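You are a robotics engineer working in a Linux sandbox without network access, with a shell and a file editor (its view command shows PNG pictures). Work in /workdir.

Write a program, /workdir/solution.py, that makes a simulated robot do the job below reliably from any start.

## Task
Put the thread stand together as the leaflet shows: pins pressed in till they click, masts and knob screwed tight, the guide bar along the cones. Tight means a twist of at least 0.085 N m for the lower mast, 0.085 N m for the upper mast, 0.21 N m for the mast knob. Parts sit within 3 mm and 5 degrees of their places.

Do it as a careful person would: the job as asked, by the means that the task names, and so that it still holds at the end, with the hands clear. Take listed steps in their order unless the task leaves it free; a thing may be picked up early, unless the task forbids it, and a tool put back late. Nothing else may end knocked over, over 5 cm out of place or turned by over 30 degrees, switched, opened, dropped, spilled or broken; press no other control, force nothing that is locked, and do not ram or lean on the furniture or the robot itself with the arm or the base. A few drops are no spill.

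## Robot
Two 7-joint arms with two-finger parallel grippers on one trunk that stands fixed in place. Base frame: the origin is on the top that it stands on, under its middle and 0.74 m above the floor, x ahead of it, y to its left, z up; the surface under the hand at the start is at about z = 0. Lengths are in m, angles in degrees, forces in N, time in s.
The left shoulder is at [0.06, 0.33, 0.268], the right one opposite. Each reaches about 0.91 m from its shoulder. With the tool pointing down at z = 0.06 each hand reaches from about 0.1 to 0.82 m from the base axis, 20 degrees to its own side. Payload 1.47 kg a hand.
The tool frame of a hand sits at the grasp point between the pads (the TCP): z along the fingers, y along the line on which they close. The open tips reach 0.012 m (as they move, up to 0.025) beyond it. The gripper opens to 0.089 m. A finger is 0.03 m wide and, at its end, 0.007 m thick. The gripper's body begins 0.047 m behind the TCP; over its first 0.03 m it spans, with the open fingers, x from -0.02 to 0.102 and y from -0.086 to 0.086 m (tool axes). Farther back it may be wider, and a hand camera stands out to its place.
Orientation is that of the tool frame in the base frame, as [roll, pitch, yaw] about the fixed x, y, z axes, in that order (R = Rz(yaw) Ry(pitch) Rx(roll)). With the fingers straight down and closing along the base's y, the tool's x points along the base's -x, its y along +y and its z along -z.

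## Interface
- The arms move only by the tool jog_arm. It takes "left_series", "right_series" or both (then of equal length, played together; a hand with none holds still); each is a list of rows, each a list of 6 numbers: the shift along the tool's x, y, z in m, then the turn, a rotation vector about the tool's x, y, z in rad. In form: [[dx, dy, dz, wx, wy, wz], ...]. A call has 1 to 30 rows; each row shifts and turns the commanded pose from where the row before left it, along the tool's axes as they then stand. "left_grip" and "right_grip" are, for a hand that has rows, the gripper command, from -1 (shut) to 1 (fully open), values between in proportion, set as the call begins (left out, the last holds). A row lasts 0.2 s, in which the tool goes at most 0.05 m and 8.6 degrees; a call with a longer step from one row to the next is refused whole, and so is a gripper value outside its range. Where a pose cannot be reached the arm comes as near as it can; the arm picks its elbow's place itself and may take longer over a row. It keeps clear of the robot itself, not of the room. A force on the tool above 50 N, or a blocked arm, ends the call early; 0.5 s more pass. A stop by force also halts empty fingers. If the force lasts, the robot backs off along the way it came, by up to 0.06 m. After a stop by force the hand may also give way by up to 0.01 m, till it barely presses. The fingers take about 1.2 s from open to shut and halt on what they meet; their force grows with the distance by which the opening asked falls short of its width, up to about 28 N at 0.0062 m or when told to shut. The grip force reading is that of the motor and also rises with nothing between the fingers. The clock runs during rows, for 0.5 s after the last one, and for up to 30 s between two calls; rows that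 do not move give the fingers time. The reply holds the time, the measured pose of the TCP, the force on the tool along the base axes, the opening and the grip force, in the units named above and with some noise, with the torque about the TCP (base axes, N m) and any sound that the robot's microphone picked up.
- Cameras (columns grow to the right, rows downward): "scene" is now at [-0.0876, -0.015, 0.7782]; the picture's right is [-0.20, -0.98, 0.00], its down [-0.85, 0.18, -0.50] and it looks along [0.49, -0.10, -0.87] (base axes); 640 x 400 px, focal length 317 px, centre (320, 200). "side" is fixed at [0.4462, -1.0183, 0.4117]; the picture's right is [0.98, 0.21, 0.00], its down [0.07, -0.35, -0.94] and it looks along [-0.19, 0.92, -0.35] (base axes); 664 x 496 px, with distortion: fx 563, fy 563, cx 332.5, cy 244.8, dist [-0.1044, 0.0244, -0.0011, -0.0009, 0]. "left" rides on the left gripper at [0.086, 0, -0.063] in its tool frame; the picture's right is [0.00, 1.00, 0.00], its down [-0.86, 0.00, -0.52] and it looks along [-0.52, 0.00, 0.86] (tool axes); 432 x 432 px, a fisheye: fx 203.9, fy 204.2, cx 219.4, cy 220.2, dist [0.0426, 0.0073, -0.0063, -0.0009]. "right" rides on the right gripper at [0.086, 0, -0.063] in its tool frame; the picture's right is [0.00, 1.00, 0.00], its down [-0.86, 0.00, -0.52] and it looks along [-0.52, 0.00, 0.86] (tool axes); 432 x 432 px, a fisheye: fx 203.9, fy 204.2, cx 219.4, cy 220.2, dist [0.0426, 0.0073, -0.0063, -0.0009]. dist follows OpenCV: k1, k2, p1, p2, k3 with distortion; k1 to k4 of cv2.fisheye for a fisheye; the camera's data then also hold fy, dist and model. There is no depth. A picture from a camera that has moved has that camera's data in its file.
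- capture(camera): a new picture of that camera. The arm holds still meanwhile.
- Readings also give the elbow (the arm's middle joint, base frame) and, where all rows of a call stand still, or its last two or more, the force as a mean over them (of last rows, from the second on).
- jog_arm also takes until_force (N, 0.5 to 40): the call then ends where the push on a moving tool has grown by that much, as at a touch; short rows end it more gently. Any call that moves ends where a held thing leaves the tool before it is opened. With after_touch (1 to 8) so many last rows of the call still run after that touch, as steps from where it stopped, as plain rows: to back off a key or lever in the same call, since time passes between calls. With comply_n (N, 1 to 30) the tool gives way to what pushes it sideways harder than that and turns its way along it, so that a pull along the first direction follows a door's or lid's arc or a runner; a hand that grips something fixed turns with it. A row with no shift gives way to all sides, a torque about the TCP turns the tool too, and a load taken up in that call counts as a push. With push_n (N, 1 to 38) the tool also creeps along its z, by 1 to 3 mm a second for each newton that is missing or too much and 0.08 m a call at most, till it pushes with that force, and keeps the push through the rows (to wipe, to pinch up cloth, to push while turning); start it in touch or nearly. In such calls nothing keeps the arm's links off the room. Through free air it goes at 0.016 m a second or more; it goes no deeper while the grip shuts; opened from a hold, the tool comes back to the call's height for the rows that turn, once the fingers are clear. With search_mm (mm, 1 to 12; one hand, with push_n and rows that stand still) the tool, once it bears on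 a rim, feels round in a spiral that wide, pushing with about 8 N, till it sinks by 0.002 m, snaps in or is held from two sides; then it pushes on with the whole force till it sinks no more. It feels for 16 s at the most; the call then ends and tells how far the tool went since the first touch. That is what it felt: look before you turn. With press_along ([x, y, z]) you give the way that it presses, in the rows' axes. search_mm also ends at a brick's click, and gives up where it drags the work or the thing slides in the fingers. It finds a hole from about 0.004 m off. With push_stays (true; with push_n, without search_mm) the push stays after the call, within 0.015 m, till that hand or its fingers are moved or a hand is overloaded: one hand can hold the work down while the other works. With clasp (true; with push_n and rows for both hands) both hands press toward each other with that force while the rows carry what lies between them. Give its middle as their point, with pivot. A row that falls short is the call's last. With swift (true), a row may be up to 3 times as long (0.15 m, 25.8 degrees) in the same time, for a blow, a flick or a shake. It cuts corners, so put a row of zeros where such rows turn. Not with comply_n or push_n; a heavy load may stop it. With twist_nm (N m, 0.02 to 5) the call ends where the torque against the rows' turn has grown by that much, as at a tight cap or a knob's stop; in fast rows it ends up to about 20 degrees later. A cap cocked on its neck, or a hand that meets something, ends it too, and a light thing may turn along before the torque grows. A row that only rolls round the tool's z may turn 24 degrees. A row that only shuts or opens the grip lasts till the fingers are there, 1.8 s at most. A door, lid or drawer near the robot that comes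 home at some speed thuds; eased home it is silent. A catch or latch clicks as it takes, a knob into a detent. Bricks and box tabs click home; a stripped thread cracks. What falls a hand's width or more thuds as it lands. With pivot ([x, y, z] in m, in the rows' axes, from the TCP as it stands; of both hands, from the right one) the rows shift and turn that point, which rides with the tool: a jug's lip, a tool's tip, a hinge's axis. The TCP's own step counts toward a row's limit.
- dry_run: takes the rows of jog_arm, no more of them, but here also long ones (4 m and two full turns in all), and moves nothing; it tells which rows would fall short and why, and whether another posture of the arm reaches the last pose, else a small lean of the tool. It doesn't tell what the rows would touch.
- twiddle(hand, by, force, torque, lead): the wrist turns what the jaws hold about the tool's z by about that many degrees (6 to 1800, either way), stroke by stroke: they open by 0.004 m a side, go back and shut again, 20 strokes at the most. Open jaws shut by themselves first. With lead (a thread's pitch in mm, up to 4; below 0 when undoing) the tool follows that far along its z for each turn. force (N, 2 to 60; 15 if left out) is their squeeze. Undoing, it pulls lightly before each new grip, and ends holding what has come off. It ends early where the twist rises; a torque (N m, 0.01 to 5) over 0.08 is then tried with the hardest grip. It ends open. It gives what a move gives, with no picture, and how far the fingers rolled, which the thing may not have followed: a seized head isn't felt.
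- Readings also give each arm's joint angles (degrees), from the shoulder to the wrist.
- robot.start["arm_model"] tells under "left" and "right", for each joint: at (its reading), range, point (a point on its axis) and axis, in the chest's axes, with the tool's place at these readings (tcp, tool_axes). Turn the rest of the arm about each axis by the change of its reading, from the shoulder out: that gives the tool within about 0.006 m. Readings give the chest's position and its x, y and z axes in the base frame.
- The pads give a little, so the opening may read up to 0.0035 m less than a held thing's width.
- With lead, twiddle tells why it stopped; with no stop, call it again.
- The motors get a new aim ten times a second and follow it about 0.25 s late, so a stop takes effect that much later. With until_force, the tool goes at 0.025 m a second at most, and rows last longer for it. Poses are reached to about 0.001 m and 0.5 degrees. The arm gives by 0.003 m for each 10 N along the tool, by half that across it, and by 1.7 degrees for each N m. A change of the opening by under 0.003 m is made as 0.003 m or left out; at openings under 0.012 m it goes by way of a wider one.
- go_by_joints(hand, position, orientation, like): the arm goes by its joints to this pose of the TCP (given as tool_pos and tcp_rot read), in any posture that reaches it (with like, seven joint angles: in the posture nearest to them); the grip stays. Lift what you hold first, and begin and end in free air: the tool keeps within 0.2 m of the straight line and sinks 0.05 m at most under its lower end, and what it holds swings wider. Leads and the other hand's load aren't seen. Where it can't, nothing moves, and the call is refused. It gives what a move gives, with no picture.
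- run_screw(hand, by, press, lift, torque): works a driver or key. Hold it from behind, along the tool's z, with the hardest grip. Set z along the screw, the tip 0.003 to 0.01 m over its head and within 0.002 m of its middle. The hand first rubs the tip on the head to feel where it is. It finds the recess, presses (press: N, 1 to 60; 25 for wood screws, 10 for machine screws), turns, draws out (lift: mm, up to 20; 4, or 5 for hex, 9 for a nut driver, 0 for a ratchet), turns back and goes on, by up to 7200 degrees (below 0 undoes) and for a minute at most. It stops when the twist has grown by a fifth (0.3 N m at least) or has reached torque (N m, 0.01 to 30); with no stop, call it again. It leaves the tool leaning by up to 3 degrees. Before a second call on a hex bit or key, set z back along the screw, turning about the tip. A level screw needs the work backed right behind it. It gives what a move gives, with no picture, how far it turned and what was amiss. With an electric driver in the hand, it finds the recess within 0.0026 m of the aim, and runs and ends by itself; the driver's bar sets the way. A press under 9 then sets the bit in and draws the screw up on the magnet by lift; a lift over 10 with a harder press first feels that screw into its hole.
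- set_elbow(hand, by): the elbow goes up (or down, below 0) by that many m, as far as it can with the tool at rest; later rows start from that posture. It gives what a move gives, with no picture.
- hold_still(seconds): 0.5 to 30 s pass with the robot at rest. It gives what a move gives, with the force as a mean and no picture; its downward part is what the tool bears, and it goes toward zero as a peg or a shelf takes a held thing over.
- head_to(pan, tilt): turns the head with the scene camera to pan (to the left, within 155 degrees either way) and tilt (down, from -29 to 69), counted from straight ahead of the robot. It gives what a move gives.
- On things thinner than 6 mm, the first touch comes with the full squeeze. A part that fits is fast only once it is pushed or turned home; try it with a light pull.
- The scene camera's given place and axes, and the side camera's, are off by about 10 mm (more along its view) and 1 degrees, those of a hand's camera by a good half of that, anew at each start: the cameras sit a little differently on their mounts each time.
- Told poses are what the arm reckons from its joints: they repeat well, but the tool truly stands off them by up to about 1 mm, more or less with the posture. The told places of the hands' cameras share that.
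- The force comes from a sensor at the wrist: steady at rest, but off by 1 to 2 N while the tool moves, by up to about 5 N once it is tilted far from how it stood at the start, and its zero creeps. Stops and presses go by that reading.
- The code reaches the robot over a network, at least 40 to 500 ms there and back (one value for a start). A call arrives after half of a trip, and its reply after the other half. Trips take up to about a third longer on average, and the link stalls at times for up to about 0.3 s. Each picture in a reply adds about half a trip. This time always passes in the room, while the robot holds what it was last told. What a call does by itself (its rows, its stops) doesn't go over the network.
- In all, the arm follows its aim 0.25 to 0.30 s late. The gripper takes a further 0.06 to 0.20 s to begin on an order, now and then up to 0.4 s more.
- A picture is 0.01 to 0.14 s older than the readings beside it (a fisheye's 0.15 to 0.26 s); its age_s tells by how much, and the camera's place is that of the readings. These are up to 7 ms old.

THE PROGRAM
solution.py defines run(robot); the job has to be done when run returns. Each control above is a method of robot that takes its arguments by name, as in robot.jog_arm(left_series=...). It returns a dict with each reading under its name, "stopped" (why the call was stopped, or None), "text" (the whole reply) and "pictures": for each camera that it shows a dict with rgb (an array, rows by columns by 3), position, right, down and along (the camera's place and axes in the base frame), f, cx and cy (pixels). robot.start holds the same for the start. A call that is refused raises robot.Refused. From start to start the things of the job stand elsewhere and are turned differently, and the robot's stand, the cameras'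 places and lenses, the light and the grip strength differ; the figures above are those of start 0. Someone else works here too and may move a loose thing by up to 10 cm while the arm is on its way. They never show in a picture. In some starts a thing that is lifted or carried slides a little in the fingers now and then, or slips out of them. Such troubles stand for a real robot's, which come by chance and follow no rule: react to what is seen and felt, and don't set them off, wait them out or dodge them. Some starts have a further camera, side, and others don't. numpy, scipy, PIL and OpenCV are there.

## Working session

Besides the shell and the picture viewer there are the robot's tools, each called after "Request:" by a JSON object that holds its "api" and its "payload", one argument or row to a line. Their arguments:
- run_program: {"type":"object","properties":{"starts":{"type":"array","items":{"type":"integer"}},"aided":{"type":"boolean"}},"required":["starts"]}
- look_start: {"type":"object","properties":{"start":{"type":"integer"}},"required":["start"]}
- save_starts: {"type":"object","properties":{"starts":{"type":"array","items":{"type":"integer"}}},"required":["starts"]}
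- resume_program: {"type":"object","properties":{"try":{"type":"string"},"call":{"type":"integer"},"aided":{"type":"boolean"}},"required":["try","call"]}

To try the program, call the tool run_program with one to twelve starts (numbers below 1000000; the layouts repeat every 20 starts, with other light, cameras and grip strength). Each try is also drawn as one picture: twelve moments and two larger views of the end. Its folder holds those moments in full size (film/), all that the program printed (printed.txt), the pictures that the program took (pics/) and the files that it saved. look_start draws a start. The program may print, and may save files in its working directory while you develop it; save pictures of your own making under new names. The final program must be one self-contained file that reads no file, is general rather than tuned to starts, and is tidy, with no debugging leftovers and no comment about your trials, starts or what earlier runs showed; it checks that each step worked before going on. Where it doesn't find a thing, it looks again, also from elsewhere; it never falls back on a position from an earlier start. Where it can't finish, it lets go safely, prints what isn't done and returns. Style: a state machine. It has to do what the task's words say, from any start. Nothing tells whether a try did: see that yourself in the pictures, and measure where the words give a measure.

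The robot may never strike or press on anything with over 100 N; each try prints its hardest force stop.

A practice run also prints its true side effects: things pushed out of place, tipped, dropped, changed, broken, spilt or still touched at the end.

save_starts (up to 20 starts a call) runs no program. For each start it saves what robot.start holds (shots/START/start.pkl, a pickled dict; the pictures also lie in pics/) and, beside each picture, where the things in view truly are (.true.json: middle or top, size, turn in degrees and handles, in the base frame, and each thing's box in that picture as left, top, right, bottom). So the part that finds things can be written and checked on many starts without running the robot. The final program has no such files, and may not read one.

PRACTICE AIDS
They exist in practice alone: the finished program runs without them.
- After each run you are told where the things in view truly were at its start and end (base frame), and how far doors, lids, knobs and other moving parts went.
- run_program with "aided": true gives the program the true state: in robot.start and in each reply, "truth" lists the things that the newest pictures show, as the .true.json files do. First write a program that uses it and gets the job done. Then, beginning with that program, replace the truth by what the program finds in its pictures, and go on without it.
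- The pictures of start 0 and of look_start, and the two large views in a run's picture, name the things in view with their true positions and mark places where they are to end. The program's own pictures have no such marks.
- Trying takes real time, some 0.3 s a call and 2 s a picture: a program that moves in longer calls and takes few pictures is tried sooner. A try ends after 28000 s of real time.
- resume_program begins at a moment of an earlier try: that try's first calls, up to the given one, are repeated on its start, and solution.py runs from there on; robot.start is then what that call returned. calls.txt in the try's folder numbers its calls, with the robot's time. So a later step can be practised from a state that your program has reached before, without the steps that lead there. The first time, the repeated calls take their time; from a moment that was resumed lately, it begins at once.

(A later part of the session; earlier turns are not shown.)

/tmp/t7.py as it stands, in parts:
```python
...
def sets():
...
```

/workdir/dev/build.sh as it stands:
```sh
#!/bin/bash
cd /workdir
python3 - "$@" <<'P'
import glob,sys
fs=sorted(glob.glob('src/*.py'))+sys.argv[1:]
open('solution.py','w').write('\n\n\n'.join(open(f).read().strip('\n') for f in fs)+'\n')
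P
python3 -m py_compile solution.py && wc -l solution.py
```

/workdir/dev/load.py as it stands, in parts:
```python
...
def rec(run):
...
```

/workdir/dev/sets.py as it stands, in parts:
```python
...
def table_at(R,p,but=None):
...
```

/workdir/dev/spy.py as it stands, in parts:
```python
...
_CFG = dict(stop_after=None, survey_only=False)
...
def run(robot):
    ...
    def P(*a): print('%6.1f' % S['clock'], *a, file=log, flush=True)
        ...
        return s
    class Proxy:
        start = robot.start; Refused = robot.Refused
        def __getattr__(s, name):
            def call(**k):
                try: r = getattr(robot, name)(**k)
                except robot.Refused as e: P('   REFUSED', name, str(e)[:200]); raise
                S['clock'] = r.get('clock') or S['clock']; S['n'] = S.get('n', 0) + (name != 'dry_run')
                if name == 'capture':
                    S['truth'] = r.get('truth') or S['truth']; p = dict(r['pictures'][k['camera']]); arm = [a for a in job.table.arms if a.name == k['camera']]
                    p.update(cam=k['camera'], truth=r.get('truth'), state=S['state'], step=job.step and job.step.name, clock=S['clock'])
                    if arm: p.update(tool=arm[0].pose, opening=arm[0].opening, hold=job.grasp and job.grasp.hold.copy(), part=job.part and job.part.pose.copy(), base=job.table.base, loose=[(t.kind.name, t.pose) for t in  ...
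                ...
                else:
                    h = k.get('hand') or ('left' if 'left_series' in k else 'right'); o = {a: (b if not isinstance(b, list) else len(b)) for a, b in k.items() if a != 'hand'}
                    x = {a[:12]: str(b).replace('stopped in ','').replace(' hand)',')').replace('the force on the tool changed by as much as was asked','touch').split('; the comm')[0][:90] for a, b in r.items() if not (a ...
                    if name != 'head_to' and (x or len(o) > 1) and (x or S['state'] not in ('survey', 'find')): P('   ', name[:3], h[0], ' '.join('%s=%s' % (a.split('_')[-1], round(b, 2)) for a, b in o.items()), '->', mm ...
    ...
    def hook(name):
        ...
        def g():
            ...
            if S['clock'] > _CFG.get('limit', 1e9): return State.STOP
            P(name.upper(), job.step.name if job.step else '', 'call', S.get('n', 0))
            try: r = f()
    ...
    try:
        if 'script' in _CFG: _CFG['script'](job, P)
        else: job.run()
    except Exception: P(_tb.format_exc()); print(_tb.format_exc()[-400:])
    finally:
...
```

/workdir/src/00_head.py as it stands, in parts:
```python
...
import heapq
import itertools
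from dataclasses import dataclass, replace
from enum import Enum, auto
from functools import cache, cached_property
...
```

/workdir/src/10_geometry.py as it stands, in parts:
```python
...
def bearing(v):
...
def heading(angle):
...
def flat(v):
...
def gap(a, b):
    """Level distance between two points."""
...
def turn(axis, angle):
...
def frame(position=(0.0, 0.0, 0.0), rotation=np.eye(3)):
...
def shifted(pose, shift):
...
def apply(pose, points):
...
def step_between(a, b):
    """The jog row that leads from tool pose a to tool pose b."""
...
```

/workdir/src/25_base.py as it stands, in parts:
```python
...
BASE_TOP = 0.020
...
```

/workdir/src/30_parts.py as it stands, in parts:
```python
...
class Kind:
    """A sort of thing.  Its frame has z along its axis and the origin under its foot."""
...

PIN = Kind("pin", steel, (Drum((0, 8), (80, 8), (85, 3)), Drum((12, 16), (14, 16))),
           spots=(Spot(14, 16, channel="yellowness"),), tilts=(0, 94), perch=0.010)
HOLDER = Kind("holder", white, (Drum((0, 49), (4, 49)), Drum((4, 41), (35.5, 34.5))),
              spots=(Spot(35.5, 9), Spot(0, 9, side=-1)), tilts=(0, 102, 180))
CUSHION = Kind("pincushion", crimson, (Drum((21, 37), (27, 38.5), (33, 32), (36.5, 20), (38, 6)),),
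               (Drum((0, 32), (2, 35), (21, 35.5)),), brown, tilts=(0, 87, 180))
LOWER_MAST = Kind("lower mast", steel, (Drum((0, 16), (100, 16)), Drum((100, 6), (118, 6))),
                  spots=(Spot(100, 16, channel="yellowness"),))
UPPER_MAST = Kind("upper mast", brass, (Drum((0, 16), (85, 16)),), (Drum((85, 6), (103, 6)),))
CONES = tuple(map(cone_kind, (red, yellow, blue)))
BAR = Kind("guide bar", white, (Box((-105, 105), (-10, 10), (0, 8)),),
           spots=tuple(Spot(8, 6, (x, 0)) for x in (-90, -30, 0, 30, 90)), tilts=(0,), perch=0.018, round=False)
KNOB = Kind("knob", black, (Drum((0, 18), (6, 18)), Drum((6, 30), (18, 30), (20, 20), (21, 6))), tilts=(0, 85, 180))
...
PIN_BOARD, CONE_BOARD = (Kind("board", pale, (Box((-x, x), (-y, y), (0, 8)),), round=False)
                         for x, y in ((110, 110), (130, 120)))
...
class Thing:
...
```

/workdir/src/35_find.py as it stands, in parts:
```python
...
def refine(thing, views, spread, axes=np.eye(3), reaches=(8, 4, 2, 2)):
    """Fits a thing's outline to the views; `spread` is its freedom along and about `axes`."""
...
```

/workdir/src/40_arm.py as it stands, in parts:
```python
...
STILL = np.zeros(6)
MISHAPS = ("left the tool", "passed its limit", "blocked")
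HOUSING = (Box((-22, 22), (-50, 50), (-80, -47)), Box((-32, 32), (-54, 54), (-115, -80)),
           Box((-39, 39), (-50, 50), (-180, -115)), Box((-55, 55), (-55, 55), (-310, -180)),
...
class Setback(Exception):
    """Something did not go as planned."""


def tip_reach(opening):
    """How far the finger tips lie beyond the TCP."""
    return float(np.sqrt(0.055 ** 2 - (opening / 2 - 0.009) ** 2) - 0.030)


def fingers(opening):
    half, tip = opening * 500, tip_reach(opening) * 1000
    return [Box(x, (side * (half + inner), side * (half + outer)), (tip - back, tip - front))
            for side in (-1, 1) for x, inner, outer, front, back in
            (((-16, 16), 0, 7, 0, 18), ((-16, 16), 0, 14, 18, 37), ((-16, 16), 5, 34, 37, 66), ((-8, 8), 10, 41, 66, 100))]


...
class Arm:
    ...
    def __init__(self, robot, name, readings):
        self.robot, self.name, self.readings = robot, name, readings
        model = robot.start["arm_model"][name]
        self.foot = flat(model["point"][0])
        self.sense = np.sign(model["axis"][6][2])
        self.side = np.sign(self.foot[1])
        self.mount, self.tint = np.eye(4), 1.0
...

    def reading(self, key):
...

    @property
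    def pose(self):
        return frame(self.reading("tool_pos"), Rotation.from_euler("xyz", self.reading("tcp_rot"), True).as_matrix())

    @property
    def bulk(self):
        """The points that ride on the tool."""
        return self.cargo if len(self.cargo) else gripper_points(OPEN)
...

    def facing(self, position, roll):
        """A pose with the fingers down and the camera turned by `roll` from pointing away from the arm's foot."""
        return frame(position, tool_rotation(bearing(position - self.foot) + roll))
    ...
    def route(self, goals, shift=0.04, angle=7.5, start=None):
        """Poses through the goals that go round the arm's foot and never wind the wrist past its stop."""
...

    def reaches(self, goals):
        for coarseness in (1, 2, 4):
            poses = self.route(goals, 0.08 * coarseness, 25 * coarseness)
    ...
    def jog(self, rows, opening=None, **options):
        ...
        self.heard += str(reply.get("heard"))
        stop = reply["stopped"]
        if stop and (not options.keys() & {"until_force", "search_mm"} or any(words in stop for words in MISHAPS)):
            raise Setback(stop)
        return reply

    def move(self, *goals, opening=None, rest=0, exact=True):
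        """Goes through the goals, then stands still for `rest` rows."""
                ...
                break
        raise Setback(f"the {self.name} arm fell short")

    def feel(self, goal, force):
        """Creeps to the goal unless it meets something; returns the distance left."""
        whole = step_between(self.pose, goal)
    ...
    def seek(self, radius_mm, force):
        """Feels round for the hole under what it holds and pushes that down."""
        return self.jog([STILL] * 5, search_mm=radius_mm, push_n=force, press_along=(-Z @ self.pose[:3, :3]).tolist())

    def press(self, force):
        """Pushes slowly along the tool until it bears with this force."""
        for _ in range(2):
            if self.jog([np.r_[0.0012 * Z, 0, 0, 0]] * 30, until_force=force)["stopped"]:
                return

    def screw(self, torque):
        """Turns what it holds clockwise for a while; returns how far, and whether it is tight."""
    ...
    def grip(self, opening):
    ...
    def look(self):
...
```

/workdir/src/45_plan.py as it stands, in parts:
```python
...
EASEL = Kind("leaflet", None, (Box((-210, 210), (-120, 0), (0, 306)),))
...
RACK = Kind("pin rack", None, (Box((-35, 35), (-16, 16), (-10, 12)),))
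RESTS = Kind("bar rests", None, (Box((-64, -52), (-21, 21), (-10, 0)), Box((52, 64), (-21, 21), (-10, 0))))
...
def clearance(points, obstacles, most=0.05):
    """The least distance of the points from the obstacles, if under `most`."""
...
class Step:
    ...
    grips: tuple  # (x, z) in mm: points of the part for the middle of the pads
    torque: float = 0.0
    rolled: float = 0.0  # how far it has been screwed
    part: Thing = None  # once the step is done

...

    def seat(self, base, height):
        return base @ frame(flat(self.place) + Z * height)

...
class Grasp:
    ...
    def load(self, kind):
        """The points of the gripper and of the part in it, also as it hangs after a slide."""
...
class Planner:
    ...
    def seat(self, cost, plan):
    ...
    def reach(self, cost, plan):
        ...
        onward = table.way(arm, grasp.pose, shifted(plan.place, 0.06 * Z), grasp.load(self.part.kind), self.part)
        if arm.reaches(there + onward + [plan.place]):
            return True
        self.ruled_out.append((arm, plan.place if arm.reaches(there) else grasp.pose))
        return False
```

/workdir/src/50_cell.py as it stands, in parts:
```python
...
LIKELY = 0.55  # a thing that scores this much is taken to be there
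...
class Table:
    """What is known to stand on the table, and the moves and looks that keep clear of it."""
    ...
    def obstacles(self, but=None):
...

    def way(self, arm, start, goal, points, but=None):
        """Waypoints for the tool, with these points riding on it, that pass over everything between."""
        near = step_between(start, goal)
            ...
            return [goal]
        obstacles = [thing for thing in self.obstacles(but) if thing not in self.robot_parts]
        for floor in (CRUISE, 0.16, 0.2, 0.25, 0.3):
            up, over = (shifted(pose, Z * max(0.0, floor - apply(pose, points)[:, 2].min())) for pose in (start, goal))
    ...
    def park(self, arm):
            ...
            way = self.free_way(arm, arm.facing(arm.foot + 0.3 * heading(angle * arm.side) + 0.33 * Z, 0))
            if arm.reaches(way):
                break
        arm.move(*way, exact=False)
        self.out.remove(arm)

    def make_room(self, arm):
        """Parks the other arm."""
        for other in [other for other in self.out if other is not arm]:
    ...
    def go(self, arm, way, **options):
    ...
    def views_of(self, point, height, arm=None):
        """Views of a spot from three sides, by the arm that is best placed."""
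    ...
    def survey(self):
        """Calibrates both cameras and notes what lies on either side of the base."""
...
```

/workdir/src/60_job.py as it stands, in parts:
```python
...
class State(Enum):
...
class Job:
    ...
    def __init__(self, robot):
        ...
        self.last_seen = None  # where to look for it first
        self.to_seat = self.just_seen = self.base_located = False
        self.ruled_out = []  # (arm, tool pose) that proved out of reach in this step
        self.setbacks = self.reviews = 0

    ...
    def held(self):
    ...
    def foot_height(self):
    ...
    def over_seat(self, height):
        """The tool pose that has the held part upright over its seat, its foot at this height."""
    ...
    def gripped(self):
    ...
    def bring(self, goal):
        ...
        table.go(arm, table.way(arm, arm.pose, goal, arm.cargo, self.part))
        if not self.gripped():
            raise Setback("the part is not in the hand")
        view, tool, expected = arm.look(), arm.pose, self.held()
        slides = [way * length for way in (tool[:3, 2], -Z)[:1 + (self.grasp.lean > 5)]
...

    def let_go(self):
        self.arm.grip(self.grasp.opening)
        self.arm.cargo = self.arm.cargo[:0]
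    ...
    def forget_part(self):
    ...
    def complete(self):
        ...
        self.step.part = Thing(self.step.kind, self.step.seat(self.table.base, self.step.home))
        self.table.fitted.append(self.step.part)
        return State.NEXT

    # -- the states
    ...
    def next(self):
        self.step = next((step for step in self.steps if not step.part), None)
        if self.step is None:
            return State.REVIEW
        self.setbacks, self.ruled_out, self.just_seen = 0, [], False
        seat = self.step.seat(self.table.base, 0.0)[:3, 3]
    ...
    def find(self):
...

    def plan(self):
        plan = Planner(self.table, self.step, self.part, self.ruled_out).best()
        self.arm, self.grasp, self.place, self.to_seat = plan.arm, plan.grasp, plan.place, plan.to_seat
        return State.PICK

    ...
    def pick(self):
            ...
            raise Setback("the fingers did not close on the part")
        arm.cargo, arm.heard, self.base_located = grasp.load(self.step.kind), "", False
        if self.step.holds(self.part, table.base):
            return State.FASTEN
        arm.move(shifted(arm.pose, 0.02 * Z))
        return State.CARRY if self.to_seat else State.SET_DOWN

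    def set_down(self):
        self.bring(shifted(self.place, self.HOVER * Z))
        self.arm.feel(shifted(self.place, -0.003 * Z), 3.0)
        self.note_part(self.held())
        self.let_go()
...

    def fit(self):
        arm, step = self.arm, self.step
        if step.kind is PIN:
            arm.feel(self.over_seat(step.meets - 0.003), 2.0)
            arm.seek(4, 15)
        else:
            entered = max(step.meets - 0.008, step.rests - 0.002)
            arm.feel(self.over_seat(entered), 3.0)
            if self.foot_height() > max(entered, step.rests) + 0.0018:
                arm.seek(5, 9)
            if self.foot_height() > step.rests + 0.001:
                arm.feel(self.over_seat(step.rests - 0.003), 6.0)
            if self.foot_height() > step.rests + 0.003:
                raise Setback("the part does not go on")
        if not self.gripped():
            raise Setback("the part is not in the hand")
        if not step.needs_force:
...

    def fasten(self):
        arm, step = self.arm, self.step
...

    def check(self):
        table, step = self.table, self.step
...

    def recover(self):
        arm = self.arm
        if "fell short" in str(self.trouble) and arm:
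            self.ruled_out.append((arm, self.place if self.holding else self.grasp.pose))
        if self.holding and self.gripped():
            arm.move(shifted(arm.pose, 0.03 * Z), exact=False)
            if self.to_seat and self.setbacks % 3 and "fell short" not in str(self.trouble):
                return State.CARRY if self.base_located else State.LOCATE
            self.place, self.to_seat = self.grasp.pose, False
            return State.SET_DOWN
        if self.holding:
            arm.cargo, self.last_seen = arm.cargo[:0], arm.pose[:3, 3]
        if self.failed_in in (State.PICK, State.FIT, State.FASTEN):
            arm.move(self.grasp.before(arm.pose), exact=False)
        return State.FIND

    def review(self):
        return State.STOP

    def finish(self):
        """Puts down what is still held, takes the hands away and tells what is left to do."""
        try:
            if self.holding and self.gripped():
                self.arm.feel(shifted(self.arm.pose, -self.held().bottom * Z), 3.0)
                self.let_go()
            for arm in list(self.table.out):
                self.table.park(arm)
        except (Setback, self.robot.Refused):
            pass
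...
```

```bash
cd /workdir && python3 - <<'P'
s=open('dev/spy.py').read()
s=s.replace('''    class Proxy:
        start = robot.start; Refused = robot.Refused
''','''    if 'arm_model' not in robot.start: robot.start['arm_model'] = _pk.load(open('/workdir/shots/0/start.pkl', 'rb'))['arm_model']
    rec['ck'] = {}; rec['start'] = {k: v for k, v in robot.start.items() if k not in ('pictures', 'truth')}; rec['joints'] = []
    class Proxy:
        start = robot.start; Refused = robot.Refused
''')
s=s.replace('''                except robot.Refused as e: P('   REFUSED', name, str(e)[:200]); raise
                S['clock'] = r.get('clock') or S['clock']; S['n'] = S.get('n', 0) + (name != 'dry_run')
''','''                except robot.Refused as e: P('   REFUSED', name, str(e)[:200]); S['n'] = S.get('n', 0) + 1; raise
                S['clock'] = r.get('clock') or S['clock']; S['n'] = S.get('n', 0) + 1
                if name == 'jog_arm': rec['joints'].append((S['clock'], r['left_joint angles'], r['right_joint angles']))
''')
s=s.replace('''            P(name.upper(), job.step.name''','''            if name in ('next', 'find'):
                T = job.table; pl = lambda L: [(x.kind.name, x.pose, x.score) for x in L]
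                rec['ck'][S.get('n', 0)] = dict(state=name, base=T.base, leaflet=T.leaflet.pose, boards=pl(T.boards), racks=pl(T.racks), loose=pl([x for x in T.loose if name == 'next' or x is not job.part]), done=[bool(x.part) for x in job.steps], rolled=[x.rolled for x in job.steps], cal=[(a.mount, a.tint) for a in T.arms], out=[a.name for a in T.out], last=job.last_seen, readings={k: v for k, v in T.arms[0].readings.items() if k not in ('pictures', 'truth')})
            if name in _CFG.get('before', {}): _CFG['before'][name](job, P)
            P(name.upper(), job.step.name''')
s=s.replace('''        if 'script' in _CFG: _CFG['script'](job, P)
''','''        if 'resume' in _CFG:
            R = _pk.load(open('/workdir/runs/%s/rec.pkl' % _CFG['resume'][0], 'rb')); c = R['ck'][_CFG['resume'][1]]; S['n'] = _CFG['resume'][1]
            robot.start['arm_model'] = R['start']['arm_model']; T = job.table = Table(job.robot); T.arms[0].readings.update(c['readings'])
            K = {k.name: k for k in (PIN, HOLDER, CUSHION, LOWER_MAST, UPPER_MAST, *CONES, BAR, KNOB, RACK, RESTS)}
            T.base = rec['base'] = c['base']; T.leaflet = Thing(EASEL, c['leaflet']); T.boards = [Thing(k, b[1]) for k, b in zip((PIN_BOARD, CONE_BOARD), c['boards'])]; rec['boards'] = [b.pose for b in T.boards]
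            T.racks, T.loose = ([Thing(K[n], p, sc) for n, p, sc in c[key]] for key in ('racks', 'loose')); T.out = [a for a in T.arms if a.name in c['out']]
            for a, (m, t) in zip(T.arms, c['cal']): a.mount, a.tint = m, t
            for st, d, ro in zip(job.steps, c['done'], c['rolled']):
                st.rolled = ro
                if d: st.part = Thing(st.kind, st.seat(T.base, st.home)); T.fitted.append(st.part)
            def first():
                if c['state'] == 'next': return State.NEXT
                job.next(); job.part = None; job.last_seen = c['last']; return State.FIND
            job.survey = first
        if 'script' in _CFG: _CFG['script'](job, P)
''')
open('dev/spy.py','w').write(s)
P
cat > dev/cfg.py <<'E'
def _script(job, P):
    arm = job.table.arms[1]; job.arm = arm
    P(arm.pose[:3, 3])
    try: r = arm.seek(1.5, 38); P(r['text'][:600])
    except Setback as e: P('SB', e)
    if 'snap' not in arm.heard:
        ring = [0.002 * heading(a) * min(1, a / 180) for a in range(0, 721, 40)] + [0 * Z]
        try: r = arm.jog([np.r_[b - a, 0, 0, 0] for a, b in zip(ring, ring[1:])], push_n=36); P(r['text'][:600])
        except Setback as e: P('SB', e)
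    arm.grip(0.026); arm.move(shifted(arm.pose, 0.08 * Z)); arm.look()
    print(open('log.txt').read()[-2500:])
_CFG.update(script=_script)
E
dev/build.sh dev/spy.py
```

```text
1767 solution.py
```

Request:
{"api": "resume_program", "payload": {
  "try": "015_start19",
  "call": 128,
  "aided": true
}}

```text
start 19: the program ran to its end; ended at 336 s after 6 calls; force stops 0; side effects: none; picture: runs/017_start19/film.png
truly, at the start (base frame, m): thread stand base middle [0.226, -0.087, 0.017], turned -78.0 degrees; cone holder middle [-0.004, 0.192, 0.018], turned 63.0 degrees; quilting thread cone middle [0.382, -0.302, 0.058], turned -2.0 degrees; cone holder middle [0.186, 0.257, 0.026], turned 106.0 degrees; quilting thread cone middle [0.452, -0.436, 0.058], turned -145.0 degrees; cone holder middle [0.138, 0.093, 0.026], turned -78.0 degrees; quilting thread cone middle [0.387, -0.219, 0.058], turned -171.0 degrees; stand pincushion middle [0.324, 0.168, 0.023], turned -118.0 degrees; guide bar middle [0.236, -0.382, 0.022], turned -78.0 degrees; cone pin middle [0.247, 0.26, 0.053], turned -78.0 degrees; cone pin middle [0.261, 0.197, 0.053], turned -78.0 degrees; cone pin middle [0.275, 0.133, 0.053], turned -78.0 degrees; lower mast middle [0.286, -0.284, 0.067], turned -78.0 degrees; upper mast middle [0.322, -0.45, 0.06], turned -78.0 degrees; mast knob middle [0.302, -0.528, 0.011], turned 90.0 degrees; thread stand leaflet middle [0.544, -0.141, 0.133], turned -73.0 degrees
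truly, at the end (base frame, m): thread stand base middle [0.226, -0.087, 0.017], turned -78.0 degrees; cone holder middle [-0.004, 0.192, 0.018], turned 63.0 degrees; quilting thread cone middle [0.382, -0.302, 0.058], turned -2.0 degrees; cone holder middle [0.186, 0.257, 0.026], turned 106.0 degrees; quilting thread cone middle [0.452, -0.436, 0.058], turned -145.0 degrees; cone holder middle [0.138, 0.093, 0.026], turned -78.0 degrees; quilting thread cone middle [0.387, -0.219, 0.058], turned -171.0 degrees; stand pincushion middle [0.324, 0.168, 0.023], turned -118.0 degrees; guide bar middle [0.236, -0.382, 0.022], turned -78.0 degrees; cone pin middle [0.211, -0.179, 0.051], turned -128.0 degrees; cone pin middle [0.174, -0.012, 0.051], turned -112.0 degrees; cone pin middle [0.192, -0.095, 0.051], turned -111.0 degrees; lower mast middle [0.286, -0.284, 0.067], turned -78.0 degrees; upper mast middle [0.322, -0.45, 0.06], turned -78.0 degrees; mast knob middle [0.302, -0.528, 0.011], turned 90.0 degrees; cone board middle [0.322, -0.363, 0.011], turned -78.0 degrees
   0.0 [ 0.2108 -0.1786  0.0528]
 325.3     jog l mm=1.5 n=38 along=3 series=5 -> [210.6, -178.4, 52.5] F [1.2, -2.5, 6.8] w 0.0081 q7 -6.5 {'the left too': '[-0.0001, 0.0, -0.0003]'} 
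 325.3 clock: 325.3
left_tool_pos: [0.2106, -0.1784, 0.0525]
left_tcp_rot: [179.1, -1.3, -77.5]
left_force: [1.2, -2.5, 6.8]
left_mean force: [-0.1, -0.88, 7.97]
left_moment: [-0.06, -0.01, -0.04]
left_grip_width: 0.0081
left_finger_force: 28.0
left_joint angles: [75.0, 24.9, -1.8, 115.5, 2.9, 38.4, -6.5]
left_elbow: [0.1058, 0.165, 0.512]
right_tool_pos: [0.2319, -0.5756, 0.3301]
right_tcp_rot: [-179.9, 0.3, -54.7]
right_force: [0.3, 0.2, -0.2]
right_mean force: [0.23, 0.19, -0.1]
right_moment: [-0.02, 0.06, -0.01]
right_grip_width: 0.0888
right_finger_force: 0.0
right_joint angles: [-36.8, -36.0, -
 330.1     jog l n=36 series=19 -> [210.6, -178.2, 48.0] F [-3.4, 13.7, 34.7] w 0.0081 q7 -6.2 {'heard': 'snap'} 
 330.1 clock: 330.1
left_tool_pos: [0.2106, -0.1782, 0.048]
left_tcp_rot: [179.1, -1.0, -77.5]
left_force: [-3.4, 13.7, 34.7]
left_moment: [0.4, 0.05, 0.0]
left_grip_width: 0.0081
left_finger_force: 28.1
left_joint angles: [74.8, 25.5, -1.6, 115.2, 2.6, 38.4, -6.2]
left_elbow: [0.1069, 0.1629, 0.5101]
right_tool_pos: [0.2319, -0.5756, 0.3303]
right_tcp_rot: [-179.9, 0.2, -54.7]
right_force: [0.0, 0.0, -0.4]
right_moment: [0.0, 0.01, 0.0]
right_grip_width: 0.0888
right_finger_force: 0.0
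right_joint angles: [-36.8, -36.0, -13.1, 131.1, -7.5, 84.5, 8.1]
right_elbow: [-0.0521, -0.2612, 0.535]
left joints
 332.5     jog l series=1 grip=-0.42 -> [210.5, -178.1, 47.9] F [0.4, -0.3, 0.5] w 0.0257 q7 -6.1  
 335.2    pic 0 left call 6

sim 335 real 72 cpu 1
```

```bash
cd /workdir && python3 - <<'P'
s=open('src/00_head.py').read()
s=s.replace("import itertools\n","import itertools\nfrom contextlib import suppress\n")
open('src/00_head.py','w').write(s)

s=open('src/40_arm.py').read()
s=s.replace('''MISHAPS = ("left the tool", "passed its limit", "blocked")
''','''FOREARM = 0.065  # radius round the line from the elbow to the wrist
''')
s=s.replace('''    """Something did not go as planned."""

''','''    """Something did not go as planned."""


class Overload(Setback):
    """The force on the tool passed the robot's limit."""


class OutOfReach(Setback):
    """The arm did not get where it was sent."""


MISHAPS = {"left the tool": Setback, "passed its limit": Overload, "blocked": OutOfReach}

''')
s=s.replace('''        model = robot.start["arm_model"][name]
        self.foot = flat(model["point"][0])
        self.sense = np.sign(model["axis"][6][2])
''','''        self.model = robot.start["arm_model"][name]
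        self.foot = flat(self.model["point"][0])
        self.sense = np.sign(self.model["axis"][6][2])
''')
s=s.replace('''    def reaches(self, goals):
''','''    def joints(self, angles):
        """The points and the axes of the joints, and the tool's pose, at these joint angles."""
        model, points, axes = self.model, [], []
        link = frame(self.readings["chest position"], np.transpose(self.readings["chest axes"]))
        for point, axis, change in zip(np.array(model["point"]), model["axis"], angles - model["at"]):
            points.append(apply(link, point))
            axes.append(link[:3, :3] @ axis)
            link = link @ frame(point, turn(axis, change)) @ frame(-point)
        return np.array(points), np.array(axes), link @ frame(model["tcp"], np.transpose(model["tool_axes"]))

    def forearm(self, goals):
        """The points that the forearm and the wrist pass as the joints follow the goals with the least turning."""
        angles, passed = np.array(self.reading("joint angles")), []
        for pose in self.route(goals):
            for _ in range(2):
                points, axes, tool = self.joints(angles)
                rates = np.hstack([np.cross(axes, tool[:3, 3] - points), axes]).T
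                miss = step_between(tool, pose).reshape(2, 3) @ tool[:3, :3].T
                angles += np.degrees(np.linalg.lstsq(rates, miss.ravel(), rcond=0.01)[0])
            passed += [*np.linspace(points[3], points[4], 10), points[4] + 0.03 * axes[5], points[4] - 0.03 * axes[5]]
        return np.array(passed)

    def reaches(self, goals):
''')
s=s.replace('''        stop = reply["stopped"]
        if stop and (not options.keys() & {"until_force", "search_mm"} or any(words in stop for words in MISHAPS)):
            raise Setback(stop)
        return reply
''','''        stop = reply["stopped"] or ""
        for words, mishap in MISHAPS.items():
            if words in stop:
                raise mishap(stop)
        if stop and not options.keys() & {"until_force", "search_mm"}:
            raise Setback(stop)
''')
s=s.replace('raise Setback(f"the {self.name} arm fell short")','raise OutOfReach(f"the {self.name} arm fell short")')
s=s.replace('''        return self.jog([STILL] * 5, search_mm''','''        self.jog([STILL] * 5, search_mm''')
a=s.index('    def press(self, force):'); b=s.index('    def screw(')
s=s[:a]+'''    def press(self, force):
        """Pushes along the tool with this force, circling a little so that nothing jams."""
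        circle = [0.001 * np.sin(np.radians(angle / 4)) * heading(angle) for angle in range(0, 721, 45)]
        with suppress(Overload):
            self.jog([np.r_[step, 0, 0, 0] for step in np.diff(circle, axis=0)], push_n=force)

'''+s[b:]
open('src/40_arm.py','w').write(s)

s=open('src/45_plan.py').read()
s=s.replace('''        if arm.reaches(there + onward + [plan.place]):
            return True
        self.ruled_out.append((arm, plan.place if arm.reaches(there) else grasp.pose))
''','''        if table.allows(arm, there + onward + [plan.place], self.part):
            return True
        self.ruled_out.append((arm, plan.place if table.allows(arm, there, self.part) else grasp.pose))
''')
s=s.replace('''    torque: float = 0.0
    rolled: float = 0.0  # how far it has been screwed
''','''    torque: float = 0.0
    rolled: float = 0.0  # how far it has been screwed since it was put on
''')
s=s.replace('''    def seat(self, base, height):
''','''    @property
    def slack(self):
        """How much higher than expected the part may seem to rest."""
        return min(0.005, 0.6 * (self.meets - self.rests))

    def seat(self, base, height):
''')
open('src/45_plan.py','w').write(s)

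s=open('src/50_cell.py').read()
s=s.replace('''    def way(self, arm, start, goal, points, but=None):
''','''    def in_the_way(self, but):
        """The obstacles that the robot does not avoid by itself."""
        return [thing for thing in self.obstacles(but) if thing not in self.robot_parts]

    def allows(self, arm, goals, but=None):
        """Whether an arm can go through these goals with its forearm clear of everything."""
        forearm = arm.forearm(goals)
        room = min(clearance(forearm, self.in_the_way(but), FOREARM), forearm[:, 2].min() - BASE_TOP)
        return room >= FOREARM and arm.reaches(goals)

    def way(self, arm, start, goal, points, but=None):
''')
s=s.replace('''        obstacles = [thing for thing in self.obstacles(but) if thing not in self.robot_parts]
        for floor''','''        obstacles = self.in_the_way(but)
        for floor''')
s=s.replace('''                if arm.reaches(way):
                    self.go(''','''                if self.allows(arm, way):
                    self.go(''')
open('src/50_cell.py','w').write(s)

s=open('src/60_job.py').read()
s=s.replace('''        self.to_seat = self.just_seen = self.base_located = False
''','''        self.to_seat = self.just_seen = self.base_located = self.reviewed = False
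''')
s=s.replace("self.setbacks = self.reviews = 0","self.setbacks = self.repairs = 0")
s=s.replace('''        self.table.fitted.append(self.step.part)
''','''        self.table.fitted.append(self.step.part)
        self.reviewed = False
''')
s=s.replace('''        if self.step is None:
            return State.REVIEW
''','''        if not self.reviewed and (self.step is None or self.step.kind is BAR):
            return State.REVIEW
        if self.step is None:
            return State.STOP
''')
s=s.replace('''        arm.move(shifted(arm.pose, 0.02 * Z))
        return State.CARRY if self.to_seat''','''        self.step.rolled = 0.0
        if not self.lift():
            table.missed.append(self.part)
            raise Setback("the part does not come up")
        return State.CARRY if self.to_seat''')
s=s.replace('''    def let_go(self):
''','''    def lift(self):
        """Raises the part a little, unless it is fast."""
        return self.arm.feel(shifted(self.arm.pose, 0.015 * Z), 10.0) < 0.008

    def let_go(self):
''')
s=s.replace('''        self.arm.feel(shifted(self.place, -0.003 * Z), 3.0)
''','''        if self.arm.feel(shifted(self.place, -0.003 * Z), 3.0) > 0.007 and self.step.kind is PIN and not self.held().lying:
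            self.arm.seek(4, 9)
''')
a=s.index('    def fit(self):'); b=s.index('        if not self.gripped():\n            raise Setback("the part is not in the hand")\n        if not step.needs_force')
s=s[:a]+'''    def fit(self):
        arm, step = self.arm, self.step
        if step.kind is PIN:
            arm.feel(self.over_seat(step.meets - 0.003), 2.0)
            arm.seek(4, 15)
        else:
            entered = step.meets - 0.008
            for force in (3.0, 8.0):
                if self.foot_height() > max(entered, step.rests) + 0.0018:
                    arm.feel(self.over_seat(entered), force)
            if self.foot_height() > max(entered, step.rests) + 0.0018:
                arm.seek(5, 9)
            arm.feel(self.over_seat(step.rests - 0.004), 6.0)
            if self.foot_height() > step.rests + step.slack:
                raise Setback("the part does not go on")
'''+s[b:]
a=s.index('    def fasten(self):'); b=s.index('    def check(self):')
s=s[:a]+'''    def press_home(self):
        """The fingers slide down onto the pin's collar, so their height tells how deep it is."""
        arm = self.arm
        arm.heard = ""
        for _ in range(2):
            arm.press(37)
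            tips = arm.pose[2, 3] - tip_reach(arm.opening)
            if self.gripped() and ("snap" in arm.heard or abs(tips - self.step.home - PIN_COLLAR) < 0.003):
                return
        raise Setback("the pin did not click")

    def screw_home(self):
        arm, step = self.arm, self.step
        arm.cargo = arm.cargo[:0]
        self.last_seen = step.seat(self.table.base, 0.0)[:3, 3]
        for _ in range(5):
            rolled, tight = arm.screw(step.torque)
            step.rolled += rolled
            if tight and step.rolled > 0.8 * 360 * (step.rests - step.home) / PITCH:
                return
        raise Setback("the thread does not tighten")

    def fasten(self):
        if self.step.torque:
            self.screw_home()
        else:
            self.press_home()
        return State.CHECK

'''+s[b:]
a=s.index('    def recover(self):'); b=s.index('    def finish(self):')
s=s[:a]+'''    def recover(self):
        arm, out_of_reach = self.arm, isinstance(self.trouble, OutOfReach)
        if out_of_reach and arm:
            self.ruled_out.append((arm, self.place if self.holding else self.grasp.pose))
        if self.holding and self.gripped() and self.lift():
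            if self.to_seat and self.setbacks % 3 and not out_of_reach:
                return State.CARRY if self.base_located else State.LOCATE
            self.place, self.to_seat = self.grasp.pose, False
            return State.SET_DOWN
        if self.holding:
            self.last_seen = arm.pose[:3, 3]
        if self.holding or self.failed_in in (State.PICK, State.FASTEN):
            self.let_go()
        return State.FIND

    def review(self):
        """Takes up again the steps whose parts are no longer in place."""
        table, self.reviewed = self.table, True
        views = table.views_of(table.base[:3, 3], 0.3)
        for step in self.steps:
            if step.part and step.kind in (CUSHION, *CONES) and views and self.repairs < 3:
                seen = refine(step.part, views, [0.002, 0.002, 0.003, 2, 2, 0], reaches=(5, 3, 2))
                if seen.score < LIKELY - 0.15:
                    table.fitted.remove(step.part)
                    step.part, self.repairs = None, self.repairs + 1
        return State.NEXT

'''+s[b:]
s=s.replace('''arm.cargo, arm.heard, self.base_located = grasp.load(self.step.kind), "", False''','''arm.cargo, self.base_located = grasp.load(self.step.kind), False''')
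open('src/60_job.py','w').write(s)

s=open('src/30_parts.py').read()
s=s.replace('''PIN = Kind("pin"''','''PIN_COLLAR = 0.015  # the height of finger tips that rest on it
PITCH = 0.001  # of the threads
PIN = Kind("pin"''')
open('src/30_parts.py','w').write(s)
P
cat > dev/cfg.py <<'E'
def _script(job, P):
    t = job.table; rng = np.random.default_rng(int(abs(job.robot.start['left_tool_pos'][0]) * 1e4))
    job.survey(); job.reviewed = True
    names = {'pin': 'cone pin', 'holder': 'cone holder', 'pincushion': 'stand pincushion', 'knob': 'mast knob'}
    seen = []
    cap = job.robot.capture
    known = [th.centre for th in t.loose]
    order = [0, 1, 2, 13, 7, 11, 3, 4, 6, 12, 8 + int(rng.integers(3))]
    for i in order:
        for k, st in enumerate(job.steps): st.part = None if k == i else True
        try:
            state = job.next()
            if state is State.FIND and job.find() is State.STOP: continue
            job.plan()
            if not job.to_seat: continue
            job.pick(); arm, step = job.arm, job.step
            way = t.way(arm, arm.pose, job.over_seat(step.meets + job.HOVER), arm.cargo, job.part)
            poses = arm.route(way); k = int(len(poses) * rng.uniform(.25, 1))
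            try: arm.move(*poses[1:k + 1], exact=False); arm.grip(job.grasp.opening); arm.jog([STILL] * 5)
            except Setback as e: P('real drop', e)
            arm.cargo = arm.cargo[:0]; job.forget_part(); at = arm.pose[:3, 3]
            nm = names.get(step.kind.name, 'quilting thread cone' if 'cone' in step.kind.name else step.kind.name)
            _CFG['S']['state'] = 'find'
            n0 = len(_CFG['rec']['pics']); t.views_of(at, 0.26)
            T = [np.array(x['centre']) for p in _CFG['rec']['pics'][n0:] for x in p['truth'] if x['name'] == nm]
            T = [c for c in T if all(np.linalg.norm(c - o) > .006 for o in known)]
            P('DROPPED', step.name, 'from', np.round(at, 3), 'at', T[:1], 'dist', T and round(gap(T[0], at), 3))
            if T:
                known.append(T[0]); _CFG['rec']['pics'].append(dict(state='sep')); t.views_of(T[0] + rng.normal(0, .01, 3), 0.165)
        except Setback as e:
            P('skip', e)
            if job.holding: job.let_go()
_CFG.update(script=_script)
E
sed -i "s/^    class Proxy:/    _CFG.update(S=S, rec=rec)\n    class Proxy:/" dev/spy.py; dev/build.sh dev/spy.py; cat > /tmp/t10.py <<'E'
exec(open('/workdir/dev/sets.py').read())
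R=rec('015_start0'); P=[p for p in R['pics'] if p['step']=='blue cone']
t=table_at(R,P[-1]); t.loose=[x for x in t.loose if x.kind is not CONES[2]]; arm=t.arms[0]
p=[p for p in P if p['state']=='carry'][0]
t0=time.time(); f=arm.forearm([arm.facing(np.array([.3,-.3,.25]),0),p['tool']]); print(time.time()-t0, f[-12:], clearance(f,t.in_the_way(None),.1))
E
python3 /tmp/t10.py; cat /tmp/t9.py | head -30
```

```text
1853 solution.py
0.034734249114990234 [[ 0.03 -0.58  0.43]
 [ 0.06 -0.56  0.41]
 [ 0.09 -0.54  0.39]
 [ 0.11 -0.52  0.37]
 [ 0.14 -0.51  0.35]
 [ 0.17 -0.49  0.33]
 [ 0.2  -0.47  0.3 ]
 [ 0.22 -0.45  0.28]
 [ 0.25 -0.43  0.26]
 [ 0.28 -0.41  0.24]
 [ 0.29 -0.41  0.27]
 [ 0.26 -0.42  0.22]] 0.1
exec(open('/workdir/dev/load.py').read())
class FakeRobot:
    class Refused(Exception): pass
    def __init__(s,n): s.start=pickle.load(open(f'/workdir/shots/{n%20}/start.pkl','rb'))
    def dry_run(s,**k): return {'text':'ok'}
def table_from(run):
    R=rec(run); T=Table(FakeRobot(int(run.split('start')[1]))); T.out=[]; T.base=R['cal']['left'][0]; T.leaflet=Thing(EASEL,R['leaflet'])
    V=[view(R,i) for i,p in enumerate(R['pics']) if p['state']=='survey' and p['cam']!='scene']
    return T,V
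if __name__=='__main__':
  T,views=table_from('014_start5'); self=T; t=time.time()
  for side, board, kinds in ((1, PIN_BOARD, (HOLDER, CUSHION, PIN)),(-1, CONE_BOARD, (*CONES, BAR, UPPER_MAST, KNOB, LOWER_MAST))):
    centre = apply(self.base, (0.3 * side, -0.03, 0))
    nearest = sorted(views, key=lambda view: gap(view.eye, centre))[:7]
    self.boards += filter(None, [spot_flat(board, nearest, centre, 0.25, turns(self.base, 10))])
    for kind in kinds:
        found = self.spot(kind, nearest, centre, 0.3, kind.tilts[:1 if kind.thin else None]); print(kind.name,[(round(f.score,2),round(f.tilt),round(f.bottom*1000)) for f in found[:5]])
        self.loose += found[:3 if kind in (PIN, HOLDER) else 1]
  print(time.time()-t,len(T.boards))
  S=leaflet_steps()
  def show(step,part):
    t=time.time()
    try:
        p=Planner(T,step,part,[]).best(); print(step.name,round(part.tilt),p.arm.name,p.to_seat,'lean %.0f slant %.0f->%.0f cost %.1f'%(p.grasp.lean,between(p.grasp.pose[:3,2],-Z),between(p.place[:3,2],-Z),p.grasp.cost),'tilt after %.0f'%Thing(part.kind,p.place@p.grasp.hold).tilt,apply(inverse(T.base),p.place[:3,3]),'%.1fs'%(time.time()-t))
    except Setback as e: print(step.name,round(part.tilt),e,'%.1fs'%(time.time()-t))
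  show(S[9],[t for t in T.loose if t.kind is CONES[1]][0])
  for step,tilt,pos in ((S[0],94,(.27,-.1)),(S[0],94,(.17,0.0)),(S[3],102,(.076,.177)),(S[3],102,(.17,.05)),(S[3],180,(.17,.05)),(S[6],87,(.17,.05)),(S[7],90,(.15,-.05)),(S[13],85,(.17,.05)),(S[13],180,(.17,.05))):
    th=Thing(step.kind,frame((*pos,0),turn(Z,40)@turn(X,tilt))@frame(-step.kind.middle)); th.pose=shifted(th.pose,Z*sunk(apply(th.pose,th.kind.skin),T.supports)); show(step,th)
```

```bash
cd /workdir && python3 - <<'P'
s=open('src/40_arm.py').read()
s=s.replace('''    def facing(self, position, roll):
''','''    @property
    def askew(self):
        """Whether the elbow has wandered to the side, as it does over many moves."""
        return abs(self.reading("joint angles")[2]) > 30

    def facing(self, position, roll):
''')
s=s.replace('''    def feel(self, goal, force):
''','''    def straighten(self):
        """Brings the elbow back over the line from the foot to the hand."""
        first = np.sign(self.model["axis"][0][2]) * bearing(self.pose[:3, 3] - self.foot)
        with suppress(self.robot.Refused):
            self.readings.update(self.robot.go_by_joints(
                hand=self.name, position=list(self.reading("tool_pos")), orientation=list(self.reading("tcp_rot")),
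                like=[float(first), -35, 0, 130, 0, 85, 0]))

    def feel(self, goal, force):
''')
open('src/40_arm.py','w').write(s)
s=open('src/50_cell.py').read()
s=s.replace('''        arm.move(*way, exact=False)
        self.out.remove(arm)
''','''        arm.move(*way, exact=False)
        if arm.askew:
            arm.straighten()
        self.out.remove(arm)
''')
open('src/50_cell.py','w').write(s)
s=open('src/60_job.py').read()
s=s.replace('''    def plan(self):
''','''    def plan(self):
        for arm in [arm for arm in self.table.out if arm.askew]:
            self.table.park(arm)
''')
open('src/60_job.py','w').write(s)
s=open('dev/spy.py').read()
s=s.replace("else len(b)) for a, b in k.items() if a != 'hand'}","else len(b)) for a, b in k.items() if a != 'hand'}\n                    if name == 'go_by_joints': P('   GBJ', rec['joints'][-1][1 if h == 'left' else 2], '->', r[h + '_joint angles'])")
open('dev/spy.py','w').write(s)
P
dev/build.sh dev/spy.py
```

```text
1871 solution.py
```

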